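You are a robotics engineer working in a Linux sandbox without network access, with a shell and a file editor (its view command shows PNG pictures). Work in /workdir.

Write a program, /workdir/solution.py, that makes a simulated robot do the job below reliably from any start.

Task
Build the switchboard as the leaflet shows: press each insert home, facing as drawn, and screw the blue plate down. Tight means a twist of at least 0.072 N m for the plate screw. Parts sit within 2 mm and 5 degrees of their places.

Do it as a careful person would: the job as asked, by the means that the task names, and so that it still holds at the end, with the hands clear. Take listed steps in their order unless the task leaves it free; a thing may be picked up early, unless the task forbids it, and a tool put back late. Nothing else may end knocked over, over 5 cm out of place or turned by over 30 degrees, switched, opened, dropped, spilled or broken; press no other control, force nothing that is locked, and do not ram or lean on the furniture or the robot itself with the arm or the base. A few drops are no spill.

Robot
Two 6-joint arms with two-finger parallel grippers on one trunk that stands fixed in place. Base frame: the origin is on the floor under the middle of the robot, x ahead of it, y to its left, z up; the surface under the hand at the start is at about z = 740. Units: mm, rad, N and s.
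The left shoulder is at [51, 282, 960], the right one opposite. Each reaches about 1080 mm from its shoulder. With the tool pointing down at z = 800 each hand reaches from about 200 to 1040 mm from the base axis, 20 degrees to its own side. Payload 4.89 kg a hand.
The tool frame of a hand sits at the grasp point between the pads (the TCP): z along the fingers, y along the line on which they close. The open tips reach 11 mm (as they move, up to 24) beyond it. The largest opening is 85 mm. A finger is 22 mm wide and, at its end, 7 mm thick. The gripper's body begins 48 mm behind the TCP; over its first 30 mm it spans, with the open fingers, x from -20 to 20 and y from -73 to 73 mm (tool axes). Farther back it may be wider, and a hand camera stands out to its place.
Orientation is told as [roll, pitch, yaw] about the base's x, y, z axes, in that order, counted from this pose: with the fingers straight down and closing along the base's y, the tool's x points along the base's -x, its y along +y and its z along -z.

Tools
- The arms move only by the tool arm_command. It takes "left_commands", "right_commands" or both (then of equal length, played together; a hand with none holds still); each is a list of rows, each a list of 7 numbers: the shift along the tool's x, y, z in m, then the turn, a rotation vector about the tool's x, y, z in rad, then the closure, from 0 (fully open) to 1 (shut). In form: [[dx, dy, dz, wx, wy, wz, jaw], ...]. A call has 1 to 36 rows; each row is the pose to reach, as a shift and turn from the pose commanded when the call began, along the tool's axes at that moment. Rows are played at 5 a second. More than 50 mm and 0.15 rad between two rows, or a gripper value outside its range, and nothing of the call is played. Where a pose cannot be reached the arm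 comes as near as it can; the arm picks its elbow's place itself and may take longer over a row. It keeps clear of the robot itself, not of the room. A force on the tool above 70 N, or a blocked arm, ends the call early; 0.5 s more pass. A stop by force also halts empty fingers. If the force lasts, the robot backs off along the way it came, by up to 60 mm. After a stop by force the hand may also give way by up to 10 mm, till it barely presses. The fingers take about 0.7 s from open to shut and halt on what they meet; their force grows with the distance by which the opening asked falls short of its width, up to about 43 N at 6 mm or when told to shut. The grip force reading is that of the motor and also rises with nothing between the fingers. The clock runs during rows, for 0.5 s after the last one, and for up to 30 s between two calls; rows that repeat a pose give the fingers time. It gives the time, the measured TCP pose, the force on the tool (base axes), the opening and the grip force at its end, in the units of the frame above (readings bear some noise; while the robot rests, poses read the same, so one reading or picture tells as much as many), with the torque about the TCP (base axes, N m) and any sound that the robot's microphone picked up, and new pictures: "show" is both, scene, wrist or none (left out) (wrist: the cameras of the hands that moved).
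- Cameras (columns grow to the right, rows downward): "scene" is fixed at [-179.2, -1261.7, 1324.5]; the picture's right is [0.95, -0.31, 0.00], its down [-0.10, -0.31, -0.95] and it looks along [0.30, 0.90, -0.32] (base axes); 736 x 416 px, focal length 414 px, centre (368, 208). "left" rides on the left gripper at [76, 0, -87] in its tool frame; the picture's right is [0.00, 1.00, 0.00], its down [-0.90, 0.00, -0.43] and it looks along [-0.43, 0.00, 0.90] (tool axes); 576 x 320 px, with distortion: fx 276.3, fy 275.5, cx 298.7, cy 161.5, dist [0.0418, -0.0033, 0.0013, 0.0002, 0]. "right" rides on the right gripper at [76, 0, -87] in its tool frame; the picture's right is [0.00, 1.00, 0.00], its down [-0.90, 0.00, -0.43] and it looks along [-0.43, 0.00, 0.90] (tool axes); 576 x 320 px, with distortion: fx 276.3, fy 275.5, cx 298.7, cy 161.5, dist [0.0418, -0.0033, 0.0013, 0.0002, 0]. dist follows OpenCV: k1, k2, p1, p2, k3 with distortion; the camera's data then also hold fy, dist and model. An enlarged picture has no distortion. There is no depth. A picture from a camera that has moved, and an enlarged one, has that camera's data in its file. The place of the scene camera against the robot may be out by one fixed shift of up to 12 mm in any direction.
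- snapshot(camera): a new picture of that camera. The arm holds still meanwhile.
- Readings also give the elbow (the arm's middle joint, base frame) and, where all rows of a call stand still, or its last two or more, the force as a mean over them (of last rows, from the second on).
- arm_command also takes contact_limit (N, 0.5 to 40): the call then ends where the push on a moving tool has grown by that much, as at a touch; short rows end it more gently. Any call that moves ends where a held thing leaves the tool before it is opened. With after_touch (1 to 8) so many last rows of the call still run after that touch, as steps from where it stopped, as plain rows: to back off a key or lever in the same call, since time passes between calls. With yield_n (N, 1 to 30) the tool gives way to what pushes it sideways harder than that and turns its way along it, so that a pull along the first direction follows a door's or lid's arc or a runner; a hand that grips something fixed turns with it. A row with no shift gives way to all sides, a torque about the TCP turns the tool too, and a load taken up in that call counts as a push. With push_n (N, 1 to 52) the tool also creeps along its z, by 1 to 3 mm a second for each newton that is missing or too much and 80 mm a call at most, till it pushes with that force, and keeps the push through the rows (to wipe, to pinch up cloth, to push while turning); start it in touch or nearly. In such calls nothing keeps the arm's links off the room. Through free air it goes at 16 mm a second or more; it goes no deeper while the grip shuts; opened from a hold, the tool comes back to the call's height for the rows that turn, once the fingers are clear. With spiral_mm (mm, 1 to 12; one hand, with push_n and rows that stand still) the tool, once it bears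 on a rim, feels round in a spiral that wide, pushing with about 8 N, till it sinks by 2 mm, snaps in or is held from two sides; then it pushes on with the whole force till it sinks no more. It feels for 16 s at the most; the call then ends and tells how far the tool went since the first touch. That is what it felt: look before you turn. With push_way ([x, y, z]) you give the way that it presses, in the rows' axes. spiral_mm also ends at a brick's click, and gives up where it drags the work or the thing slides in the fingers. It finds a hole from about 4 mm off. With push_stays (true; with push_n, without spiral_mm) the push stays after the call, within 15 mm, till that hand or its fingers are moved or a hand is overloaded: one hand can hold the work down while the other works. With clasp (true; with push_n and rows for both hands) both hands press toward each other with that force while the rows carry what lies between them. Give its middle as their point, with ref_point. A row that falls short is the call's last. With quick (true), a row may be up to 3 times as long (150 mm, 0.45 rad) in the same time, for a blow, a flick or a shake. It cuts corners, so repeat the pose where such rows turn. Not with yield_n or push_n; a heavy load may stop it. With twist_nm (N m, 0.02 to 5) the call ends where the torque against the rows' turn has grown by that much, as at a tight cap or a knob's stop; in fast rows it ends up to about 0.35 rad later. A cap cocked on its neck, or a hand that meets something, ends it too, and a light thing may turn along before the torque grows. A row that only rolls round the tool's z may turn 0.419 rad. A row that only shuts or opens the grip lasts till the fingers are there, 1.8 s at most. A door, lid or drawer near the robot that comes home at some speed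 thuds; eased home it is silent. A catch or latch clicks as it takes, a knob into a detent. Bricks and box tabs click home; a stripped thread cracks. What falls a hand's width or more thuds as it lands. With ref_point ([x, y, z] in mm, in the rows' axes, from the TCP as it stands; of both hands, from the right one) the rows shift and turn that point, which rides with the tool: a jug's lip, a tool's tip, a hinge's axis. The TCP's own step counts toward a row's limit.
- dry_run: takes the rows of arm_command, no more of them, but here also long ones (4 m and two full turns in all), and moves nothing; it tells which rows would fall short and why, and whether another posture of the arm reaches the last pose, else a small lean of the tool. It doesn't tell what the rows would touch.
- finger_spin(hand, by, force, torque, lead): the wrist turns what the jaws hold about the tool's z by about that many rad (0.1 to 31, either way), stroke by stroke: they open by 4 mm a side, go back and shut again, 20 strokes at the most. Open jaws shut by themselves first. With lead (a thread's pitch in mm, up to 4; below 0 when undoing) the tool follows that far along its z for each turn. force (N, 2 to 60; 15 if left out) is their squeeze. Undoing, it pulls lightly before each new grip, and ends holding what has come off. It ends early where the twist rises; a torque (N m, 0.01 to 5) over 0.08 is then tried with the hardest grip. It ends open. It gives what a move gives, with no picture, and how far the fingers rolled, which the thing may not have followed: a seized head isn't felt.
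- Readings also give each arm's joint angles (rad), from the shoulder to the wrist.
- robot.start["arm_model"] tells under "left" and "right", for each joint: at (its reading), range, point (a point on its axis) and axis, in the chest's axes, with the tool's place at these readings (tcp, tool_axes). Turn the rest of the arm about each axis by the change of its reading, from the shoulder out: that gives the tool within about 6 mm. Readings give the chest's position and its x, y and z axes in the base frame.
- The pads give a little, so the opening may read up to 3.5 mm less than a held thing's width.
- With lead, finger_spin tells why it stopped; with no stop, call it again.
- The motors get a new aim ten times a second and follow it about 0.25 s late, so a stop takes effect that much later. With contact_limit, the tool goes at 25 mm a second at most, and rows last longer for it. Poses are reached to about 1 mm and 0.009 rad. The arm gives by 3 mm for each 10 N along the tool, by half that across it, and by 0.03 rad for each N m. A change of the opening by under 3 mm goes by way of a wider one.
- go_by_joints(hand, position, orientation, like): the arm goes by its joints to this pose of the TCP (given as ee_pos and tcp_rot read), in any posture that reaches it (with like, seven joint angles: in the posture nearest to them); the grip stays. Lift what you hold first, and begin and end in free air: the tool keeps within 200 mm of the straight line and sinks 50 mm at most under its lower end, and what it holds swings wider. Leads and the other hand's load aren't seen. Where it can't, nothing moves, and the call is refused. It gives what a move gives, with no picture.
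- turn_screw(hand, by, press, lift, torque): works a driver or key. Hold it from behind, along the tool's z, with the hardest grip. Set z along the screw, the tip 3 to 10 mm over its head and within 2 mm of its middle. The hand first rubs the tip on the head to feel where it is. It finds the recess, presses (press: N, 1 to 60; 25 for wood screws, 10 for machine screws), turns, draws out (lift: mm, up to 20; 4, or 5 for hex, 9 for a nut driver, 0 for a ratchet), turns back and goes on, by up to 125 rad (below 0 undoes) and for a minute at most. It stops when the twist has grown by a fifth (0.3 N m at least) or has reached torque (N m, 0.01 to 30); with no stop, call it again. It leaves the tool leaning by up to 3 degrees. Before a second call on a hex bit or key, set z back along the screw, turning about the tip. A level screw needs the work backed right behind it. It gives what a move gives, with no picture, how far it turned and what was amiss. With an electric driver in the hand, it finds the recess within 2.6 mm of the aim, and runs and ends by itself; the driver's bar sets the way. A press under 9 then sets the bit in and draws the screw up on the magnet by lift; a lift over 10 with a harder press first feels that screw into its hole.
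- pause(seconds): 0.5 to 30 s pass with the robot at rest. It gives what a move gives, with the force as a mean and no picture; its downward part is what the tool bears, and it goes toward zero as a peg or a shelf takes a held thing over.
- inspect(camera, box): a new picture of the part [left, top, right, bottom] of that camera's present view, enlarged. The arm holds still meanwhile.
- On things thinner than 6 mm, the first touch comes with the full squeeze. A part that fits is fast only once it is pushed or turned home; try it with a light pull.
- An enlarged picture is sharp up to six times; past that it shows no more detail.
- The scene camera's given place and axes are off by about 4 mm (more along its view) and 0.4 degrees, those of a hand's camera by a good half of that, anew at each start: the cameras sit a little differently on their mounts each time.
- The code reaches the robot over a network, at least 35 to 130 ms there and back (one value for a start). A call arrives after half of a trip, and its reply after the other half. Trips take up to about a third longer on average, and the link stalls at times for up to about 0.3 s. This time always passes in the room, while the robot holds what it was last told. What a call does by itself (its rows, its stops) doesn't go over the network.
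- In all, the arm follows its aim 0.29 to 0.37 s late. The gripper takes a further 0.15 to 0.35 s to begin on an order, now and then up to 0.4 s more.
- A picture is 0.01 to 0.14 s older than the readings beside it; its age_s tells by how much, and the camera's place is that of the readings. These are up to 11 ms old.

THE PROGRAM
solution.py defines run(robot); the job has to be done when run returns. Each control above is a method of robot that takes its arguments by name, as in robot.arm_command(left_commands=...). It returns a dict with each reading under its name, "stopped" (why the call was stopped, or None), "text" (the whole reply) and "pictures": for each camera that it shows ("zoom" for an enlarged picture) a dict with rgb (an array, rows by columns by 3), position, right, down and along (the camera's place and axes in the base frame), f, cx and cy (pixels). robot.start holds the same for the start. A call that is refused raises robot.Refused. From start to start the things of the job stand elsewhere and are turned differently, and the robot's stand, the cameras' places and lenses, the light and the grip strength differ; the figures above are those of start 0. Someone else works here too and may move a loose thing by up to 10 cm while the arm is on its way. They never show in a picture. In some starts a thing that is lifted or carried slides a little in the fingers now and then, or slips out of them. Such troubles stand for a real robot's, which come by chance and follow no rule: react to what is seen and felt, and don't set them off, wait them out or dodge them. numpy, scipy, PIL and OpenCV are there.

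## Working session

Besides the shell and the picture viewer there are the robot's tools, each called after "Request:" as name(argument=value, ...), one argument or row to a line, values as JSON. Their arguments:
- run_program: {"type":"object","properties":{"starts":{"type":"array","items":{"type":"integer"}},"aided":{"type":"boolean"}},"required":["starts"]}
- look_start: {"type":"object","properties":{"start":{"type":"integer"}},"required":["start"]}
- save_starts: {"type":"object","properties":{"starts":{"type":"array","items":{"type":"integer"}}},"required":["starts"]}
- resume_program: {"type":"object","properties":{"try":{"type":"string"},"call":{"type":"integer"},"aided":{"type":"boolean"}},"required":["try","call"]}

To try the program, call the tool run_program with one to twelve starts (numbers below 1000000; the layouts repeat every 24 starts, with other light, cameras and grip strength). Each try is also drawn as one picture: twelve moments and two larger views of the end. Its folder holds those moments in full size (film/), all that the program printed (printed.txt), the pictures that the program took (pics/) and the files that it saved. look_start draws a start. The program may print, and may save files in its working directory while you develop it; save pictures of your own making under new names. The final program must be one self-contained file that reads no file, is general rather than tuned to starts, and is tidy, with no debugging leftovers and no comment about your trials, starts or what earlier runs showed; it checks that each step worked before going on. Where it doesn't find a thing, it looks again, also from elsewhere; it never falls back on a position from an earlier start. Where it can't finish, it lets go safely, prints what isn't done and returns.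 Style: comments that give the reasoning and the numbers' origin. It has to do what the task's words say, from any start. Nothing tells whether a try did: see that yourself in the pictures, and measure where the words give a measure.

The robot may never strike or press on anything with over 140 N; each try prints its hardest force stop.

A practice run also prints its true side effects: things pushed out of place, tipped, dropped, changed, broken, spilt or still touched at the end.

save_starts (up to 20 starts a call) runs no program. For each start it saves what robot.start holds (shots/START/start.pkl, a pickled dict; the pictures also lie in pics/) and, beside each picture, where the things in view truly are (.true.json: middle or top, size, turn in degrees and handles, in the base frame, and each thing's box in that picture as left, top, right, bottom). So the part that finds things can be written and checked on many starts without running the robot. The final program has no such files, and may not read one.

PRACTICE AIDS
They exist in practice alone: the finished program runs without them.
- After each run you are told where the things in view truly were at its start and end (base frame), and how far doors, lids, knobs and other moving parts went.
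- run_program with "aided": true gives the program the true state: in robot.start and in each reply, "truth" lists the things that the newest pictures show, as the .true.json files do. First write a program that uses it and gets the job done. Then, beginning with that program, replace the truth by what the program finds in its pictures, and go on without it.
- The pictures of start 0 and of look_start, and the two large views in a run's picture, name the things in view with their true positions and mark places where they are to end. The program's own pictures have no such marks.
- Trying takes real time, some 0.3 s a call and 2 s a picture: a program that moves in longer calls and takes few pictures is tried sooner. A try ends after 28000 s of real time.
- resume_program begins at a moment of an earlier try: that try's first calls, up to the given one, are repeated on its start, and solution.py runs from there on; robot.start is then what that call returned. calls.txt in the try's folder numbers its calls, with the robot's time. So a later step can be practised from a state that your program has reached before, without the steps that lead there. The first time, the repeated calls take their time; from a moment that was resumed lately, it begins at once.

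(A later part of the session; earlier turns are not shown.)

View /tmp/a.png

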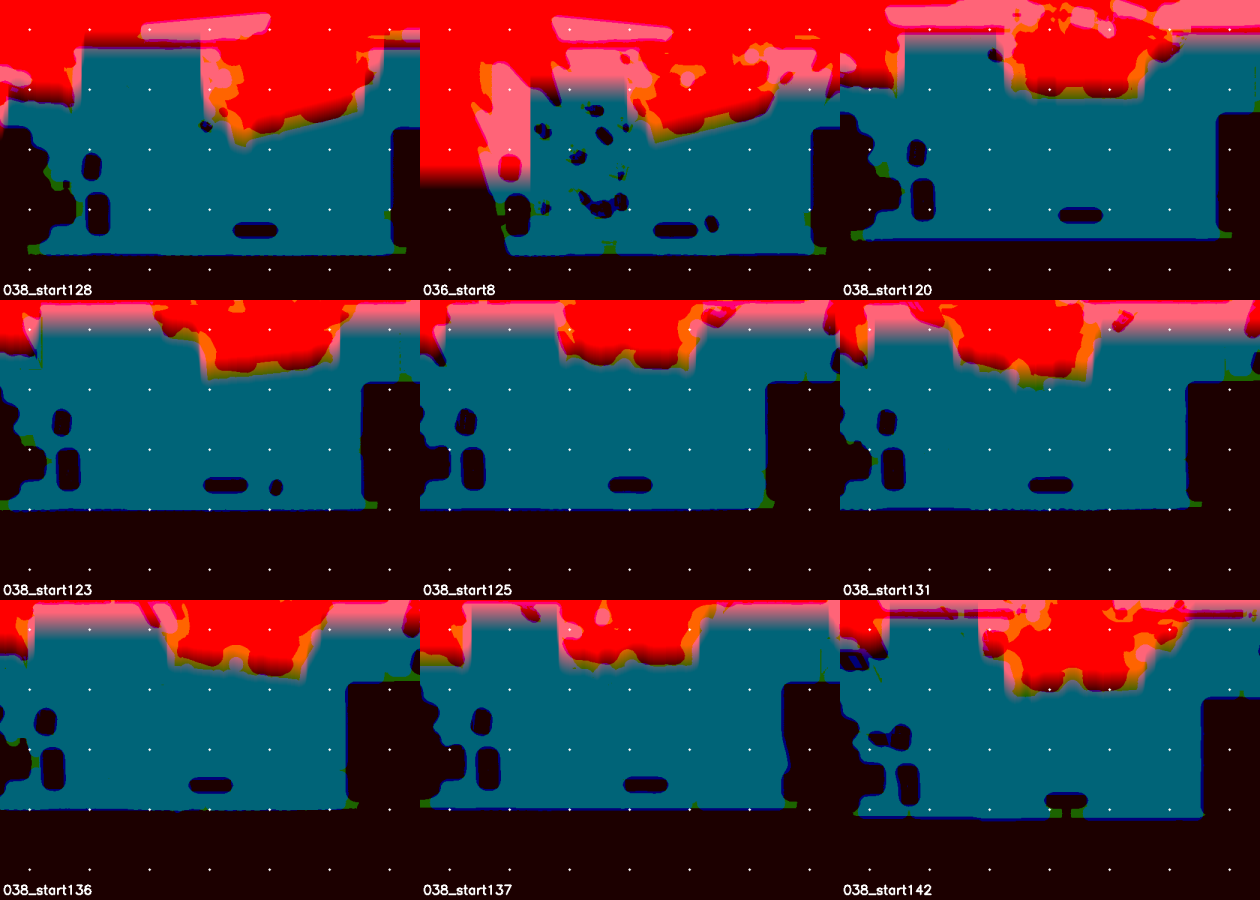

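View /workdir/runs/038_start128/film.png

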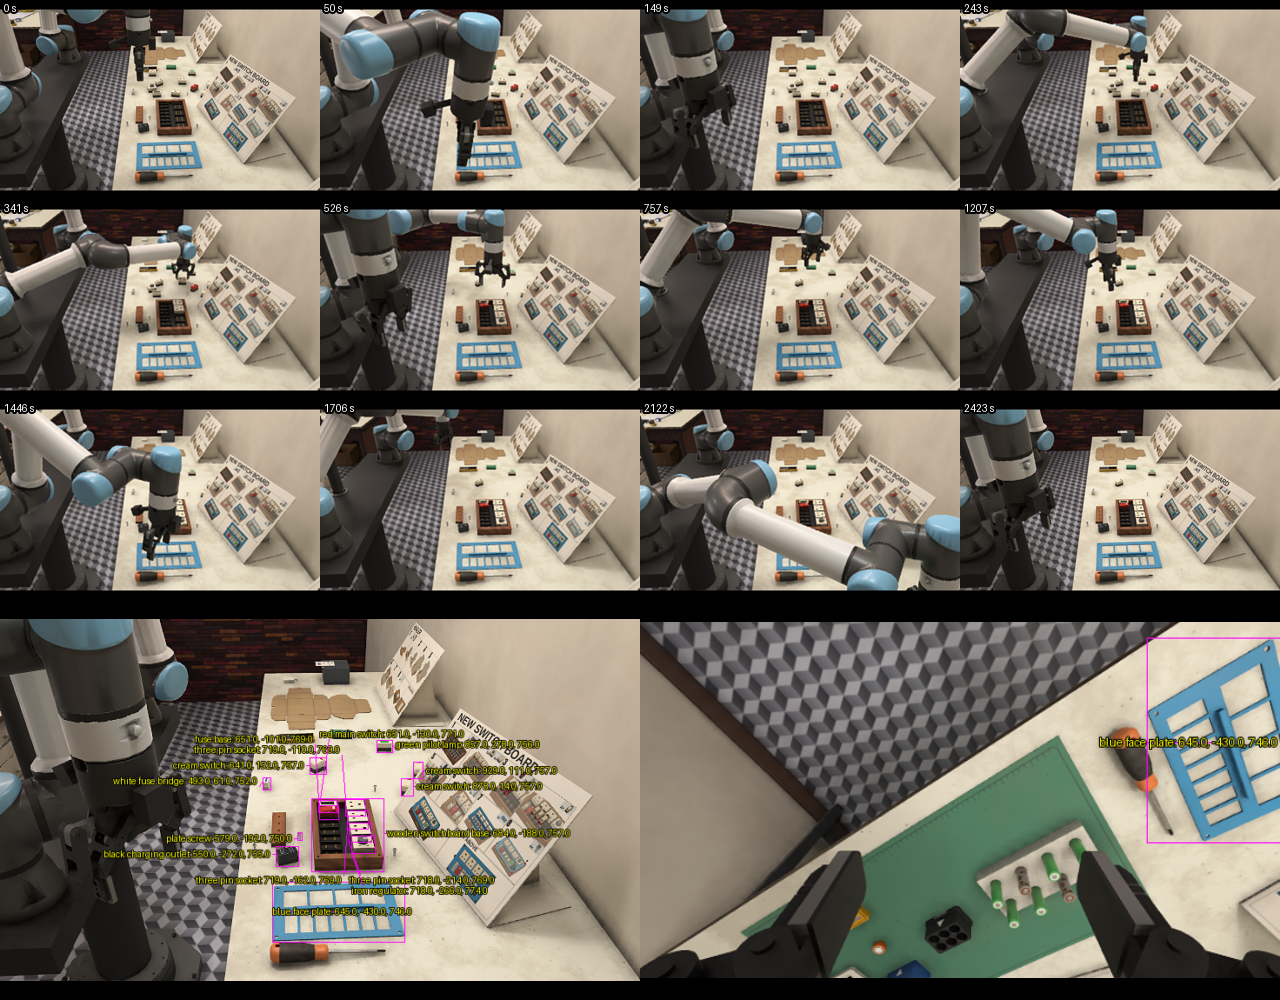

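```bash
cd /workdir && f=runs/038_start120/out.txt; for n in 635 755 785 906 1145; do echo "--- $n"; sed -n "$((n-9)),$((n))p" $f | grep -v "< plan" | cut -c1-190; done
```

```text
--- 635
 1376   K h1.9 off [0.8 1.1] F [ 0.6 -1.   6.3] sw101 held [ 76.6   2.3 109.2] sl0.723 745.9 -121.4 739.2 y-84.2 v179 tip[-2.5 -0.1]   
 1388   K h1.9 off [0.4 0.9] F [ 0.9 -0.9  6. ] sw101 held [ 75.9   2.4 109.9] sl0.714 746.3 -121.3 739.2 y-84.0 v180 tip[-0.9 -0.1]   
 1401   K h1.5 off [0.2 0.9] F [-0.9  0.4  5.8] sw101 held [ 75.6   3.1 110.5] sl0.708 746.1 -121.4 739.2 y-84.0 v181 tip[-0.4 -0.7]   
 1412   K h1.4 off [0.5 0.6] F [-0.1 -0.6  1.4] sw67 held [ 75.2   3.4 110.9] sl0.703 746.3 -121.0 739.2 y-84.0 v182 tip[-0.4 -0.3] : the torque grew by  
 1422   K h1.4 off [-0.3  1.2] F [ 0.1 -0.8 -0.1] sw76 held [ 74.8   3.7 111.5] sl0.695 746.6 -121.2 739.2 y-83.9 v183 tip[-0.6 -0.3] : the torque grew by  
 1424  > recover
 1424   > set_down right (752.6 -541.6 744.1 y-7.6 t86.1)
 1442    < grip 0 -> None tq0.02 [620.1 -526.2 822.6 y174 l0.81] F[-0.6 -0.6 -0.5] w0.0  
 1442   ! set_down it slipped out of the fingers
While getting clear: it slipped out of the fingers
--- 755
 1909  > pick Plan(3.51 right screwdriver(752.8 -541.8 744.1 y-7.6 t86.1) w26 [627.4 -525.0 766.4 y172 l0.78] seat(0.0 0.0 0.0 y-0.0 t0.0))
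 1910     rec [v230] screwdriver (753.0 -542.4 744.1 y-8.1 t86.1) d [ 0.3  0.2 -0. ] 0.5 g0.79
 1923   < servo (627.8 -524.6 766.4 y171.9 t135.1) 0.60 0.02 -> None [ 0.5 -0.2  1.2]
 1923     fit [v231] screwdriver (752.8 -542.3 744.1 y-7.8 t86.1) d [-0.2 -0.3  0. ] 0.3 g0.85
 1926   < servo (627.5 -525.0 766.4 y172.2 t135.1) 1.00 0.04 -> None [-0.4 -0.3 -0.2]
 1928   < grip 0 -> None tq0.01 [627.0 -525.2 766.1 y172 l0.79] F[ 0.1  0.8 -0.3] w27.2  
 1928     fit [v232] screwdriver (752.6 -542.7 745.0 y-8.0 t86.6) d [-0.3  0.1 -0. ] 0.2 g0.89
 1929   < comes_up right -> True 
 1933  < grip 0 -> None tq0.01 [629.2 -525.5 904.0 y172 l0.79] F[ 1.  -0.6 -0.5] w0.1  
The screwdriver: it slipped out of the fingers; trying again.
--- 785
 1983  > pick Plan(3.43 right screwdriver(754.6 -529.5 745.1 y-13.2 t86.0) w26 [631.5 -500.7 767.7 y167 l0.78] seat(0.0 0.0 0.0 y-0.0 t0.0))
 1997     rec [v240] screwdriver (754.7 -529.7 745.1 y-12.8 t86.0) d [-0.  -0.9 -0. ] 0.4 g0.46
 2004   < servo (631.4 -501.8 767.7 y167.2 t135.2) 0.60 0.02 -> None [-0.3 -0.  -0.2]
 2004     fit [v241] screwdriver (754.0 -529.3 745.1 y-12.5 t86.0) d [-0.8  0.   0. ] 0.2 g0.74
 2004   < servo (630.6 -501.8 767.7 y167.5 t135.2) 1.00 0.04 -> None [ 0.5  0.  -0.2]
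 2007   < grip 0 -> None tq0.00 [631.0 -501.6 767.6 y168 l0.78] F[-0.3  1.1  0.6] w24.4  
 2007     fit [v242] screwdriver (753.8 -530.1 745.2 y-13.1 t86.1) d [-0.1 -0.2 -0. ] 0.7 g0.90
 2008   < comes_up right -> True 
 2012  < grip 0 -> None tq-0.02 [632.1 -502.6 891.3 y168 l0.78] F[-0.2  0.4  0. ] w0.1  
The screwdriver: it slipped out of the fingers; trying again.
--- 906
 2515  > pick Plan(3.49 right screwdriver(753.4 -542.2 744.1 y-7.6 t86.1) w26 [628.1 -525.4 766.4 y172 l0.78] seat(0.0 0.0 0.0 y-0.0 t0.0))
 2517     rec [v293] screwdriver (754.4 -542.5 744.0 y-7.5 t86.1) d [ 0.9 -0.6 -0. ] 0.1 g0.46
 2526   < servo (628.9 -526.1 766.4 y172.5 t135.1) 0.60 0.02 -> None [-0.  -0.2  0.6]
 2526     fit [v294] screwdriver (753.4 -542.4 744.1 y-7.2 t86.1) d [-1.1 -0.3  0. ] 0.3 g0.72
 2527   < servo (627.9 -526.5 766.4 y172.8 t135.1) 1.00 0.04 -> None [ 0.8  0.1 -0.3]
 2529   < grip 0 -> None tq0.00 [628.2 -526.7 766.5 y173 l0.79] F[ 0.8 -0.2  0.1] w24.6  
 2529     fit [v295] screwdriver (752.9 -544.3 744.3 y-8.1 t86.2) d [-0.2 -0.1 -0. ] 0.7 g0.95
 2530   < comes_up right -> True 
 2534  < grip 0 -> None tq0.03 [627.9 -526.1 908.4 y173 l0.78] F[-1.  -0.1  0.5] w0.1  stopped in row 1 (right hand): the held thing left the tool; the comma
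The screwdriver: it slipped out of the fingers; trying again.
--- 1145
 3191   K h1.7 off [-0.4  1. ] F [ 0.2 -2.1  4.7] sw101 held [ 78.9   0.4 106.9] sl0.765 736.2 -121.0 739.6 y-84.3 v364 tip[-1.1  0. ]   
 3204   K h1.4 off [-0.3  0.8] F [ 0.6 -2.   4.7] sw101 held [ 78.5   0.3 107.4] sl0.759 736.2 -120.7 739.6 y-84.3 v365 tip[-0.5  0.1]   
 3217   K h1.5 off [-0.4  0.6] F [ 0.6 -2.3  4.7] sw101 held [ 78.   -0.2 107.9] sl0.751 736.2 -120.9 739.6 y-84.4 v366 tip[-0.7  0.4]   
 3229   K h0.7 off [-0.6  0.9] F [ 1.2 -0.5 -0.3] sw40 held [ 76.   -0.6 110. ] sl0.724 736.1 -120.7 739.6 y-84.4 v367 tip[-2.7  0.5]  the torque grew by   
 3236   K h0.9 off [-0.7  1.4] F [ 0.7 -1.1  0.1] sw50 held [ 74.9  -0.5 110.8] sl0.710 735.8 -120.6 739.6 y-84.5 v368 tip[-1.6 -0.2]  the torque grew by   
 3238  > recover
 3238   > set_down right (752.6 -541.6 744.1 y-7.6 t86.1)
 3247    < grip 0 -> None tq0.02 [623.3 -523.8 1003.0 y31 l0.73] F[-0.2 -0.4  0. ] w0.0  
 3247   ! set_down it slipped out of the fingers
While getting clear: it slipped out of the fingers
```

```bash
cd /workdir && f=runs/038_start137/out.txt; for n in 610 636 688 1096 1186; do echo "--- $n"; sed -n "$((n-8)),$((n))p" $f | grep -v "< plan" | cut -c1-190; done;  f=runs/038_start142/out.txt; for n in 998; do echo "--- $n"; sed -n "$((n-8)),$((n))p" $f | grep -v "< plan" | cut -c1-190; done
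```

```text
--- 610
 1360       fit [v174] screwdriver (734.6 -6.4 813.0 y-148.5 t2.6) d [0.1 0.1 0.2] 3.3 g0.18
 1360       fit [v174] screwdriver (722.5 -11.9 812.0 y-148.5 t4.7) d [-0.   0.  -1.1] 0.5 g0.20
 1360       fit [v174] screwdriver (734.7 -6.3 813.0 y-148.5 t2.8) d [ 0.  -0.1  0.1] 0.7 g0.24
 1360    < check_driver -> True 
 1360       fit [v175] board (805.1 -101.5 739.5 y-85.1 t0.0) d [-0.6 -0.2 -0.1] 0.2 g0.96
 1360    < track_board [v175] -> True (805.1 -101.5 739.5 y-85.1 t0.0)
 1368   ! find_tip it has shifted too far in the fingers
 1368  ! tighten it has shifted too far in the fingers
The screwdriver: it has shifted too far in the fingers; trying again.
--- 636
 1407     rec [v178] screwdriver (934.4 -476.3 744.8 y9.2 t86.3) d [ 0.9  0.7 -0. ] 0.3 g0.70
 1415   < servo (809.4 -496.5 766.9 y-170.8 t135.0) 0.60 0.02 -> None [ 0.2  0.1 -0.3]
 1415     fit [v179] screwdriver (933.2 -476.1 744.8 y9.2 t86.3) d [-1.1  0.1 -0. ] 0.0 g0.85
 1417   < servo (808.3 -496.3 766.9 y-170.8 t135.0) 1.00 0.04 -> None [0.4 0.4 0.5]
 1419   < grip 0 -> None tq0.01 [808.7 -495.9 767.4 y-171 l0.78] F[-0.3  0.2  0.6] w26.9  
 1419     fit [v180] screwdriver (932.9 -475.8 744.1 y9.2 t85.9) d [-0.1 -0.1  0. ] 0.1 g0.85
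 1420   < comes_up right -> True 
 1424  < grip 0 -> None tq-0.01 [807.8 -498.0 863.0 y-171 l0.78] F[-0.3 -0.6 -0.1] w0.0  
The screwdriver: it slipped out of the fingers; trying again.
--- 688
 1534     rec [v192] screwdriver (740.3 260.5 745.8 y89.9 t86.6) d [-1.4 -2.8 -0. ] 0.1 g0.80
 1543   < servo (740.1 133.8 767.2 y-90.1 t134.7) 0.60 0.02 -> None [-0.3  0.2  0.2]
 1543     fit [v193] screwdriver (740.2 260.9 745.8 y89.9 t86.6) d [-0.1  0.4 -0. ] 0.0 g0.91
 1543   < servo (740.0 134.2 767.2 y-90.1 t134.7) 1.00 0.04 -> None [-0.2 -0.2  0.2]
 1545   < grip 0 -> None tq0.03 [739.9 134.1 767.4 y-90 l0.79] F[ 0.4  0.4 -0.4] w26.8  
 1545     fit [v194] screwdriver (740.0 261.0 745.6 y89.9 t86.5) d [ 0.   0.1 -0. ] 0.1 g0.87
 1546   < comes_up right -> True 
 1550  < grip 0 -> None tq0.02 [737.8 132.8 865.5 y-90 l0.79] F[ 1.   0.1 -0.4] w0.1  
The screwdriver: it slipped out of the fingers; trying again.
--- 1096
 3022    < track_board [v340] -> False (805.7 -101.6 739.8 y-85.5 t0.0)
 3022       fit [v340] board (805.7 -101.6 739.8 y-103.4 t0.0) d [0. 0. 0.] 0.0 g0.00
 3022    < track_board [v340] 25 -> False (805.7 -101.6 739.8 y-85.5 t0.0)
 3022    > find_board right
 3027       rec [v341] board (805.6 -101.5 740.0 y-85.5 t0.0) d [-0.4  0.5 -0. ] 1.2 g0.98
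 3027       rec [v341] board (862.5 -206.4 740.2 y-175.0 t0.0) d [0.5 3.6 0.2] 1.9 g0.08
 3051   ! find_tip it has shifted too far in the fingers
 3051  ! tighten it has shifted too far in the fingers
The screwdriver: it has shifted too far in the fingers; trying again.
--- 1186
 3310   K h1.8 off [-1.5 -1.7] F [0.1 0.6 6.1] sw101 held [ 79.2  -0.6 101.4] sl0.799 804.8 -101.8 739.9 y-85.7 v364 tip[ 1.5 -0.2]   
 3322   K h1.5 off [-1.1 -0.4] F [ 0.2 -1.2  4.5] sw101 held [ 79.3  -0.3 101.5] sl0.799 804.4 -101.7 739.9 y-85.7 v365 tip[ 0.2 -0.3]   
 3334   K h1.7 off [ 0.1 -1.2] F [-0.1 -1.4  0.5] sw37 held [ 80.7   0.2 100.3] sl0.817 804.3 -101.9 739.9 y-85.7 v366 tip[ 2.  -0.4]  the torque grew by   
 3344   K h1.4 off [-0.8 -0.7] F [ 0.7 -1.  -0.8] sw48 held [ 79.8  -0.2 101.6] sl0.802 804.5 -102.0 739.9 y-85.7 v367 tip[-1.3  0.4]  the torque grew by   
 3346  > recover
 3346   > set_down right (919.0 -462.1 744.8 y9.5 t86.3)
 3354    < grip 0 -> None tq0.01 [795.5 -445.5 998.5 y31 l0.81] F[-1.6 -0.4 -0.2] w0.0  
 3354   ! set_down it slipped out of the fingers
While getting clear: it slipped out of the fingers
--- 998
 2813   K h1.5 off [1.2 0.9] F [ 0.9 -1.1  3.2] sw101 held [ 74.5   1.4 109.5] sl0.710 840.0 -99.8 739.4 y-86.9 v305 tip[-0.4  0. ]   
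 2827   K h1.2 off [0.9 0.9] F [ 0.2 -2.1  5.4] sw101 held [ 75.2   1.3 109.2] sl0.716 839.9 -99.9 739.4 y-86.9 v306 tip[0.8 0.1]   
 2839   K h1.1 off [-0.8  1. ] F [0.5 0.5 0. ] sw47 held [ 74.7   1.2 109.7] sl0.709 839.9 -99.8 739.4 y-86.9 v307 tip[-0.7  0.1]  the torque grew by   
 2850   K h1.5 off [-0.6  0.9] F [ 1.3 -0.3  0. ] sw56 held [ 75.    0.3 109.4] sl0.713 839.9 -99.5 739.4 y-86.9 v308 tip[0.4 0.9] : the torque grew by  
 2851  > recover
 2851   > set_down right (856.5 -499.6 744.6 y-6.4 t86.2)
 2866    < grip 0 -> None tq-0.02 [726.8 -484.7 900.9 y177 l0.79] F[ 0.1  0.2 -0.6] w0.0  
 2866   ! set_down it slipped out of the fingers
While getting clear: it slipped out of the fingers
```

```bash
cd /workdir && cat src/42_place.py
```

```text
# ------------------------------------------------------------------- looking and getting about

class Thing:
    """A loose thing.  While its place is not known, pose tells where to look first."""

    def __init__(self, shape, pose, known=True):
        self.shape, self.pose, self.known = shape, pose, known


class Workplace:
    """What is known of the bench, and how the arms get about and look there."""

    SURE, LIKELY, FAINT = 0.65, 0.45, 0.3       # grades; wrong shapes seldom get over 0.4
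    HEADROOM = 10.0                             # kept between a travelling hand and all else

    def __init__(self, robot):
        self.arms = Arm(robot, "right"), Arm(robot, "left")
        self.busy = self.arms[0]                # one arm works at a time, the other is parked
        self.bench = Bench()
        self.chance = np.random.default_rng(0)
        self.base = None                        # the base's pose
        self.fitted = []                        # shapes with their seats in the base's frame
        self.loose = []

    def board(self):
        if self.base is None:
            return []
        return [(BASE, self.base)] + [(shape, self.base @ seat) for shape, seat in self.fitted]

    def scene(self, without=None):
        return self.board() + [(thing.shape, thing.pose) for thing in self.loose
                               if thing.known and thing is not without]

    # ---- getting about

    def skyline(self):
        """The height to keep over, 12 mm wide of things; a stray insert may stand anywhere."""
        heights = np.maximum(self.bench.heights(self.scene()), self.bench.clutter)
        return self.bench.grown(np.maximum(heights, TABLE + REGULATOR.size[2]), 12) + self.HEADROOM

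    def sunk(self, points, layer):
        """How far the points lie under a layer of heights, at the most."""
        return float((self.bench.under(layer, points) - points[:, 2]).max())

    def route(self, arm, goal):
        """Goes up, over what is in the way, and down.  Under the skyline it feels its way."""
        skyline, goal = self.skyline(), arm.drawn_in(goal)
        poses, lifts = [arm.pose, *arm.path(arm.pose, goal, 30.0)], []
        for pose in poses:
            points = arm.body(pose, max(arm.opening, arm.asked))
            if arm.load:
                points = np.vstack([points, carry(pose @ arm.held, arm.load.shape.points)])
            lifts.append(max(0.0, self.sunk(points, skyline)))
        levels = np.array([pose[2, 3] for pose in poses]) + lifts
        levels = np.minimum(np.maximum.accumulate(levels),
                            np.maximum.accumulate(levels[::-1])[::-1])
        poses = [arm.drawn_in(shift(z=level - pose[2, 3]) @ pose)
                 for pose, level in zip(poses, levels)]
        # The arm lags and would cut the first corner, so it waits there for two rows.
        arm.move(*poses[:1] * (2 if lifts[0] else 0), *poses, stride=40.0, rest=2)
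        if lifts[-1] > self.HEADROOM / 2:
            arm.creep(goal)
        elif lifts[-1]:
            arm.move(goal)

    def park(self, arm):
        if gap(arm.pose, arm.parked)[0] > 30:
            self.route(arm, arm.parked)

    def travel(self, arm, goal):
        self.park(self.arms[arm is self.arms[0]])
        self.busy = arm
        self.route(arm, goal)

    def nearest(self, point):
        """The arm to look at a point with: the one at work, unless it is a long way for it."""
        return min(self.arms, key=lambda arm: max(norm((point - arm.foot)[:2]), 900)
                   - 40 * (arm is self.busy))

    # ---- looking

    def views_of(self, arm, point, sights, box=None):
        """Pictures of a point.  A sight is the turn from the arm's bearing, slant and distance.

        A sight that is out of reach or too near to something is swung toward the arm.
        """
        skyline, views, outward, laden = self.skyline(), [], arm.bearing(point), bool(arm.load)
        if not laden:
            arm.asked = 85.0                    # wide open, the fingers leave the middle free
        for angle, slant, distance in sights:
            for swing in np.arange(0, 1, 0.08):
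                pose = (shift(*point) @ leaning(swing * heading(outward)) @ shift(*-point)
                        @ arm.aim(point, outward + angle, slant, distance))
                if arm.reaches(pose, 10) and self.sunk(arm.body(pose, 85), skyline) <= 0:
                    try:
                        self.travel(arm, pose)
                        views.append(arm.look(box, 20))
                    except Trouble as trouble:
                        if laden:
                            raise
                        print(f"While looking round: {trouble}.")
                        self.busy.rise(40)
                    break
        return views

    def overview(self, arm, x, y, distance):
        point = np.array([x, y, TABLE])
        return self.views_of(arm, point, [(-arm.bearing(point), 0.2, distance)])

    def board_shape(self):
        """The base with all that is in it, as one shape."""
        board = Shape("board", BASE.size)
        for shape, seat in (BASE, np.eye(4)), *self.fitted:
            board.merge(shape, seat[:3, 3])
        return board

    def track_board(self, views, reach=6.0):
        """Each push shifts the board a little, so its pose is taken anew.  Tells if it shows."""
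        board, others = self.board_shape(), self.scene()[len(self.board()):]
        pose = sweep(views, board, self.base, reach, reach / 80, others)
        pose, grade = fit(views, board, pose, (3, 3, 0.7, 0, 0, 0.03), others=others)
        if grade > self.LIKELY:
            self.base = pose
        return grade > self.LIKELY

    def find_board(self, arm):
        """Looks for the board from high up, from one place after the other."""
        board = self.board_shape()
        for y, x in itertools.product((-100, -400, 200, -650, 450), (760, 1000, 520)):
            for view in self.overview(arm, x, y, 450):
                places = scan([Evidence(view, [])], board, shift(z=TABLE),
                              np.array([x - 250, y - 350]), np.array([x + 300, y + 350]), 8)
                found = [recognise([view], board, pose, [], 12) for pose, _ in places]
                pose, grade = max(found, key=lambda result: result[1], default=(None, 0))
                if grade > self.SURE:
                    self.base = pose
                    return
        raise Trouble("the wooden base was not found")

    def measure(self, thing):
        """Looks at a thing from close by; from all round unless it stands upright."""
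        shape, pose = thing.shape, thing.pose
        upright = is_level(shape, pose) and tilt_of(pose) < 0.1
        sights = [(angle, 0.35 if upright else 0.5, max(190, 1.1 * shape.size.max()))
                  for angle in ((-0.8, 0.8) if upright else (-2.3, -0.8, 0.8, 2.3))]
        point = middle(shape, pose)
        views = self.views_of(self.nearest(point), point, sights, corners(shape, pose))
        if not views:
            return 0.0
        thing.pose, grade = recognise(views, shape, pose, self.scene(thing), 7)
        if shape is SCREW and not is_plumb(pose):       # any dark rim may pass for its shank
            grade += 0.3 if ripple(views, thing.pose) > 2 else -0.3
        return grade * self.is_vacant(thing)

    def is_vacant(self, thing):
        """Whether the thing, less a skin of 3 mm, is clear of the bench and of known things."""
        core = []
        for low, high in thing.shape.boxes():
            if high[2] - low[2] > 1:
                skin = np.minimum(3 + 0.15 * (high - low) * is_round(thing.shape), (high - low) / 2)
                core += itertools.product(*np.linspace(low + skin, high - skin, 3).T)
        core = carry(thing.pose, core)
        for shape, pose in self.scene(thing):
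            points, boxes = carry(inverse(pose), core)[:, None], shape.boxes()
            if ((points > boxes[:, 0]) & (points < boxes[:, 1])).all(2).any():
                return False
        return core[:, 2].min() > TABLE - 1.5

    def guesses(self, views, shape, point):
        """Poses near a point where the views may show a shape, lying anyhow; the best first."""
        scene, low, high = self.scene(), point[:2] - 150, point[:2] + 150
        evidence = [Evidence(view, scene, shape is SCREW) for view in views]
        ways = resting(shape)
        allowed = functools.partial(self.bench.under, self.bench.may_hold(shape))
        count = 8 if shape is SCREW else 8 // len(ways)
        places = [place for way in ways for place in
                  scan(evidence, shape, shift(z=TABLE) @ way, low, high, count, allowed)]
        # It may also lean on other things or lie on the board, where something odd shows.
        spots = grid_of(low, high, 3.0, TABLE)
        spots[..., 2] = self.bench.under(self.bench.grown(self.bench.heights(scene), 4), spots)
        odd, free = np.array([item.read(item.odd, spots + UP * shape.size.min() / 2)
                              for item in evidence]).transpose(1, 0, 2, 3)
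        spots = spots[((odd * free).sum(0) > 0.5 * free.sum(0) + 0.1)
                      & (self.bench.under(self.bench.bare, spots) > 0)]
        if len(spots):
            places += [(pose, 0.5) for pose in breed(evidence, shape, spots, self.chance)]
        found = [(*recognise(views, shape, pose, scene, 4), likeness) for pose, likeness in places]
        found = [(pose, grade, likeness) for pose, grade, likeness in found
                 if grade > self.FAINT and self.is_vacant(Thing(shape, pose))]
        if not found:
            return []
        poses, grades, likeness = map(np.array, zip(*found))
        if shape is not SCREW:                  # a screw mirrors the bench, and explains little
            gain = gains(evidence, shape, poses)
            likeness = 0.7 * gain / abs(gain).max()
        # Edges and colours count alike; a level pose is likelier than a tilted one.
        worth = grades + likeness + [0.1 * is_level(shape, pose) for pose in poses]
        return [poses[k] for k in np.argsort(-worth) if likeness[k] > 0]

    def seek(self, thing):
        """Looks for a thing where it was last, then farther and farther round."""
        shape, last = thing.shape, middle(thing.shape, thing.pose) * [1, 1, 0] + TABLE * UP
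        points = grid_of(last[:2] - 880, last[:2] + 880, 220, TABLE).reshape(-1, 3)
        near_bare = self.bench.grown(self.bench.bare * (self.bench.clutter <= TABLE), 80)
        points = sorted((point for point in points if self.bench.under(near_bare, point)),
                        key=lambda point: norm(point - last))
        for point in [last, *points[1:9], last, *points[1:30]]:         # each time from other sides
            first = self.chance.uniform(-0.5, 0.5)
            views = self.views_of(self.nearest(point), point + 15 * UP,
                                  [(first + angle, 0.35, 290) for angle in (-1.9, 0, 1.9)])
            if not views:
                continue
            self.track_board(views)
            best, tried = (self.LIKELY, None), []
            for pose in self.guesses(views, shape, point):
                if len(tried) < 3 and best[0] < self.SURE and all(
                        gap(pose, other)[0] > 4 for other in tried):
                    tried.append(pose)
                    guess = Thing(shape, pose)
                    best = max(best, (self.measure(guess), guess.pose), key=lambda pair: pair[0])
            if best[1] is not None:
                thing.pose, thing.known = best[1], True
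                return
        raise Trouble("it was not found on the bench")

    # ---- the first look round

    def calibrate(self, arm):
        """Five views of the base tell where the camera sits, and where this arm has the base."""
        sights = (0, 0.1, 240), (0, 0.55, 200), (1.5, 0.3, 270), (2.6, 0.15, 230), (-1.5, 0.3, 270)
        for _ in range(3):
            views = self.views_of(arm, carry(self.base, [0, 0, RIM]), sights,
                                  corners(BASE, self.base))
            if len(views) > 2:
                pose, grade = recognise(views, BASE, arm.calibrate(views, self.base), [], 1)
                if grade > self.SURE:
                    if arm is self.arms[0]:
                        self.base = on_table(*pose[:2, 3], yaw_of(pose))
                    arm.agree(pose[:3, 3], self.base[:3, 3])
                    return
            arm.fix = np.eye(4)
            self.find_board(arm)
        raise Trouble(f"the {arm.side} camera got no good views of the base")

    def survey(self):
        """Finds the board, maps the bench round it, and finds the loose things."""
        self.find_board(self.arms[0])
        views = []
        # A view from 400 mm holds 300 by 500 mm sharply enough; ten of them overlap well.
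        for arm, rows in zip(self.arms, ((-20, -270, -520), (230, 480))):
            self.calibrate(arm)
            for x, y in [(-110, y) for y in rows] + [(170, y) for y in rows[::-1]]:
                views += self.overview(arm, *self.base[:2, 3] + (x, y), 400)
        wanted = collections.Counter([DRIVER, *PARTS])
        low, high = self.base[:2, 3] - (300, 620), self.base[:2, 3] + (400, 620)
        for kinds in [shape for shape in wanted if shape is not SCREW], [SCREW]:
            evidence = [Evidence(view, self.scene(), SCREW in kinds) for view in views]
            allowed = self.bench.open & (self.bench.grown(self.bench.heights(self.scene()), 10)
                                         <= TABLE)
            guesses = []
            for shape in kinds:
                for pose, likeness in scan(evidence, shape, shift(z=TABLE) @ resting(shape)[0],
                                           low, high, 2 * wanted[shape] + 4,
                                           lambda spots: self.bench.under(allowed, spots)):
                    pose, grade = recognise(views, shape, pose, self.scene(), 4)
                    guesses.append((grade + likeness, grade, Thing(shape, pose)))
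            guesses.sort(key=lambda guess: -guess[0])
            # What is plain from afar is taken at once.  The rest, and screws and screwdriver, whose
            # tips are a few pixels wide from there, get a close look once the map tells the way.
            for close in False, True:
                for _, grade, thing in guesses:
                    if wanted[thing.shape] and self.is_vacant(thing) and thing not in self.loose:
                        if (self.measure(thing) > self.LIKELY if close and grade > self.FAINT
                                else grade > self.SURE and not is_round(thing.shape)):
                            self.loose.append(thing)
                            wanted[thing.shape] -= 1
                self.learn(views)
        self.loose += [Thing(shape, self.base, False) for shape in wanted.elements()]

    def learn(self, views):
        scene = self.scene()
        self.bench.learn([Evidence(view, scene) for view in views], scene)
```

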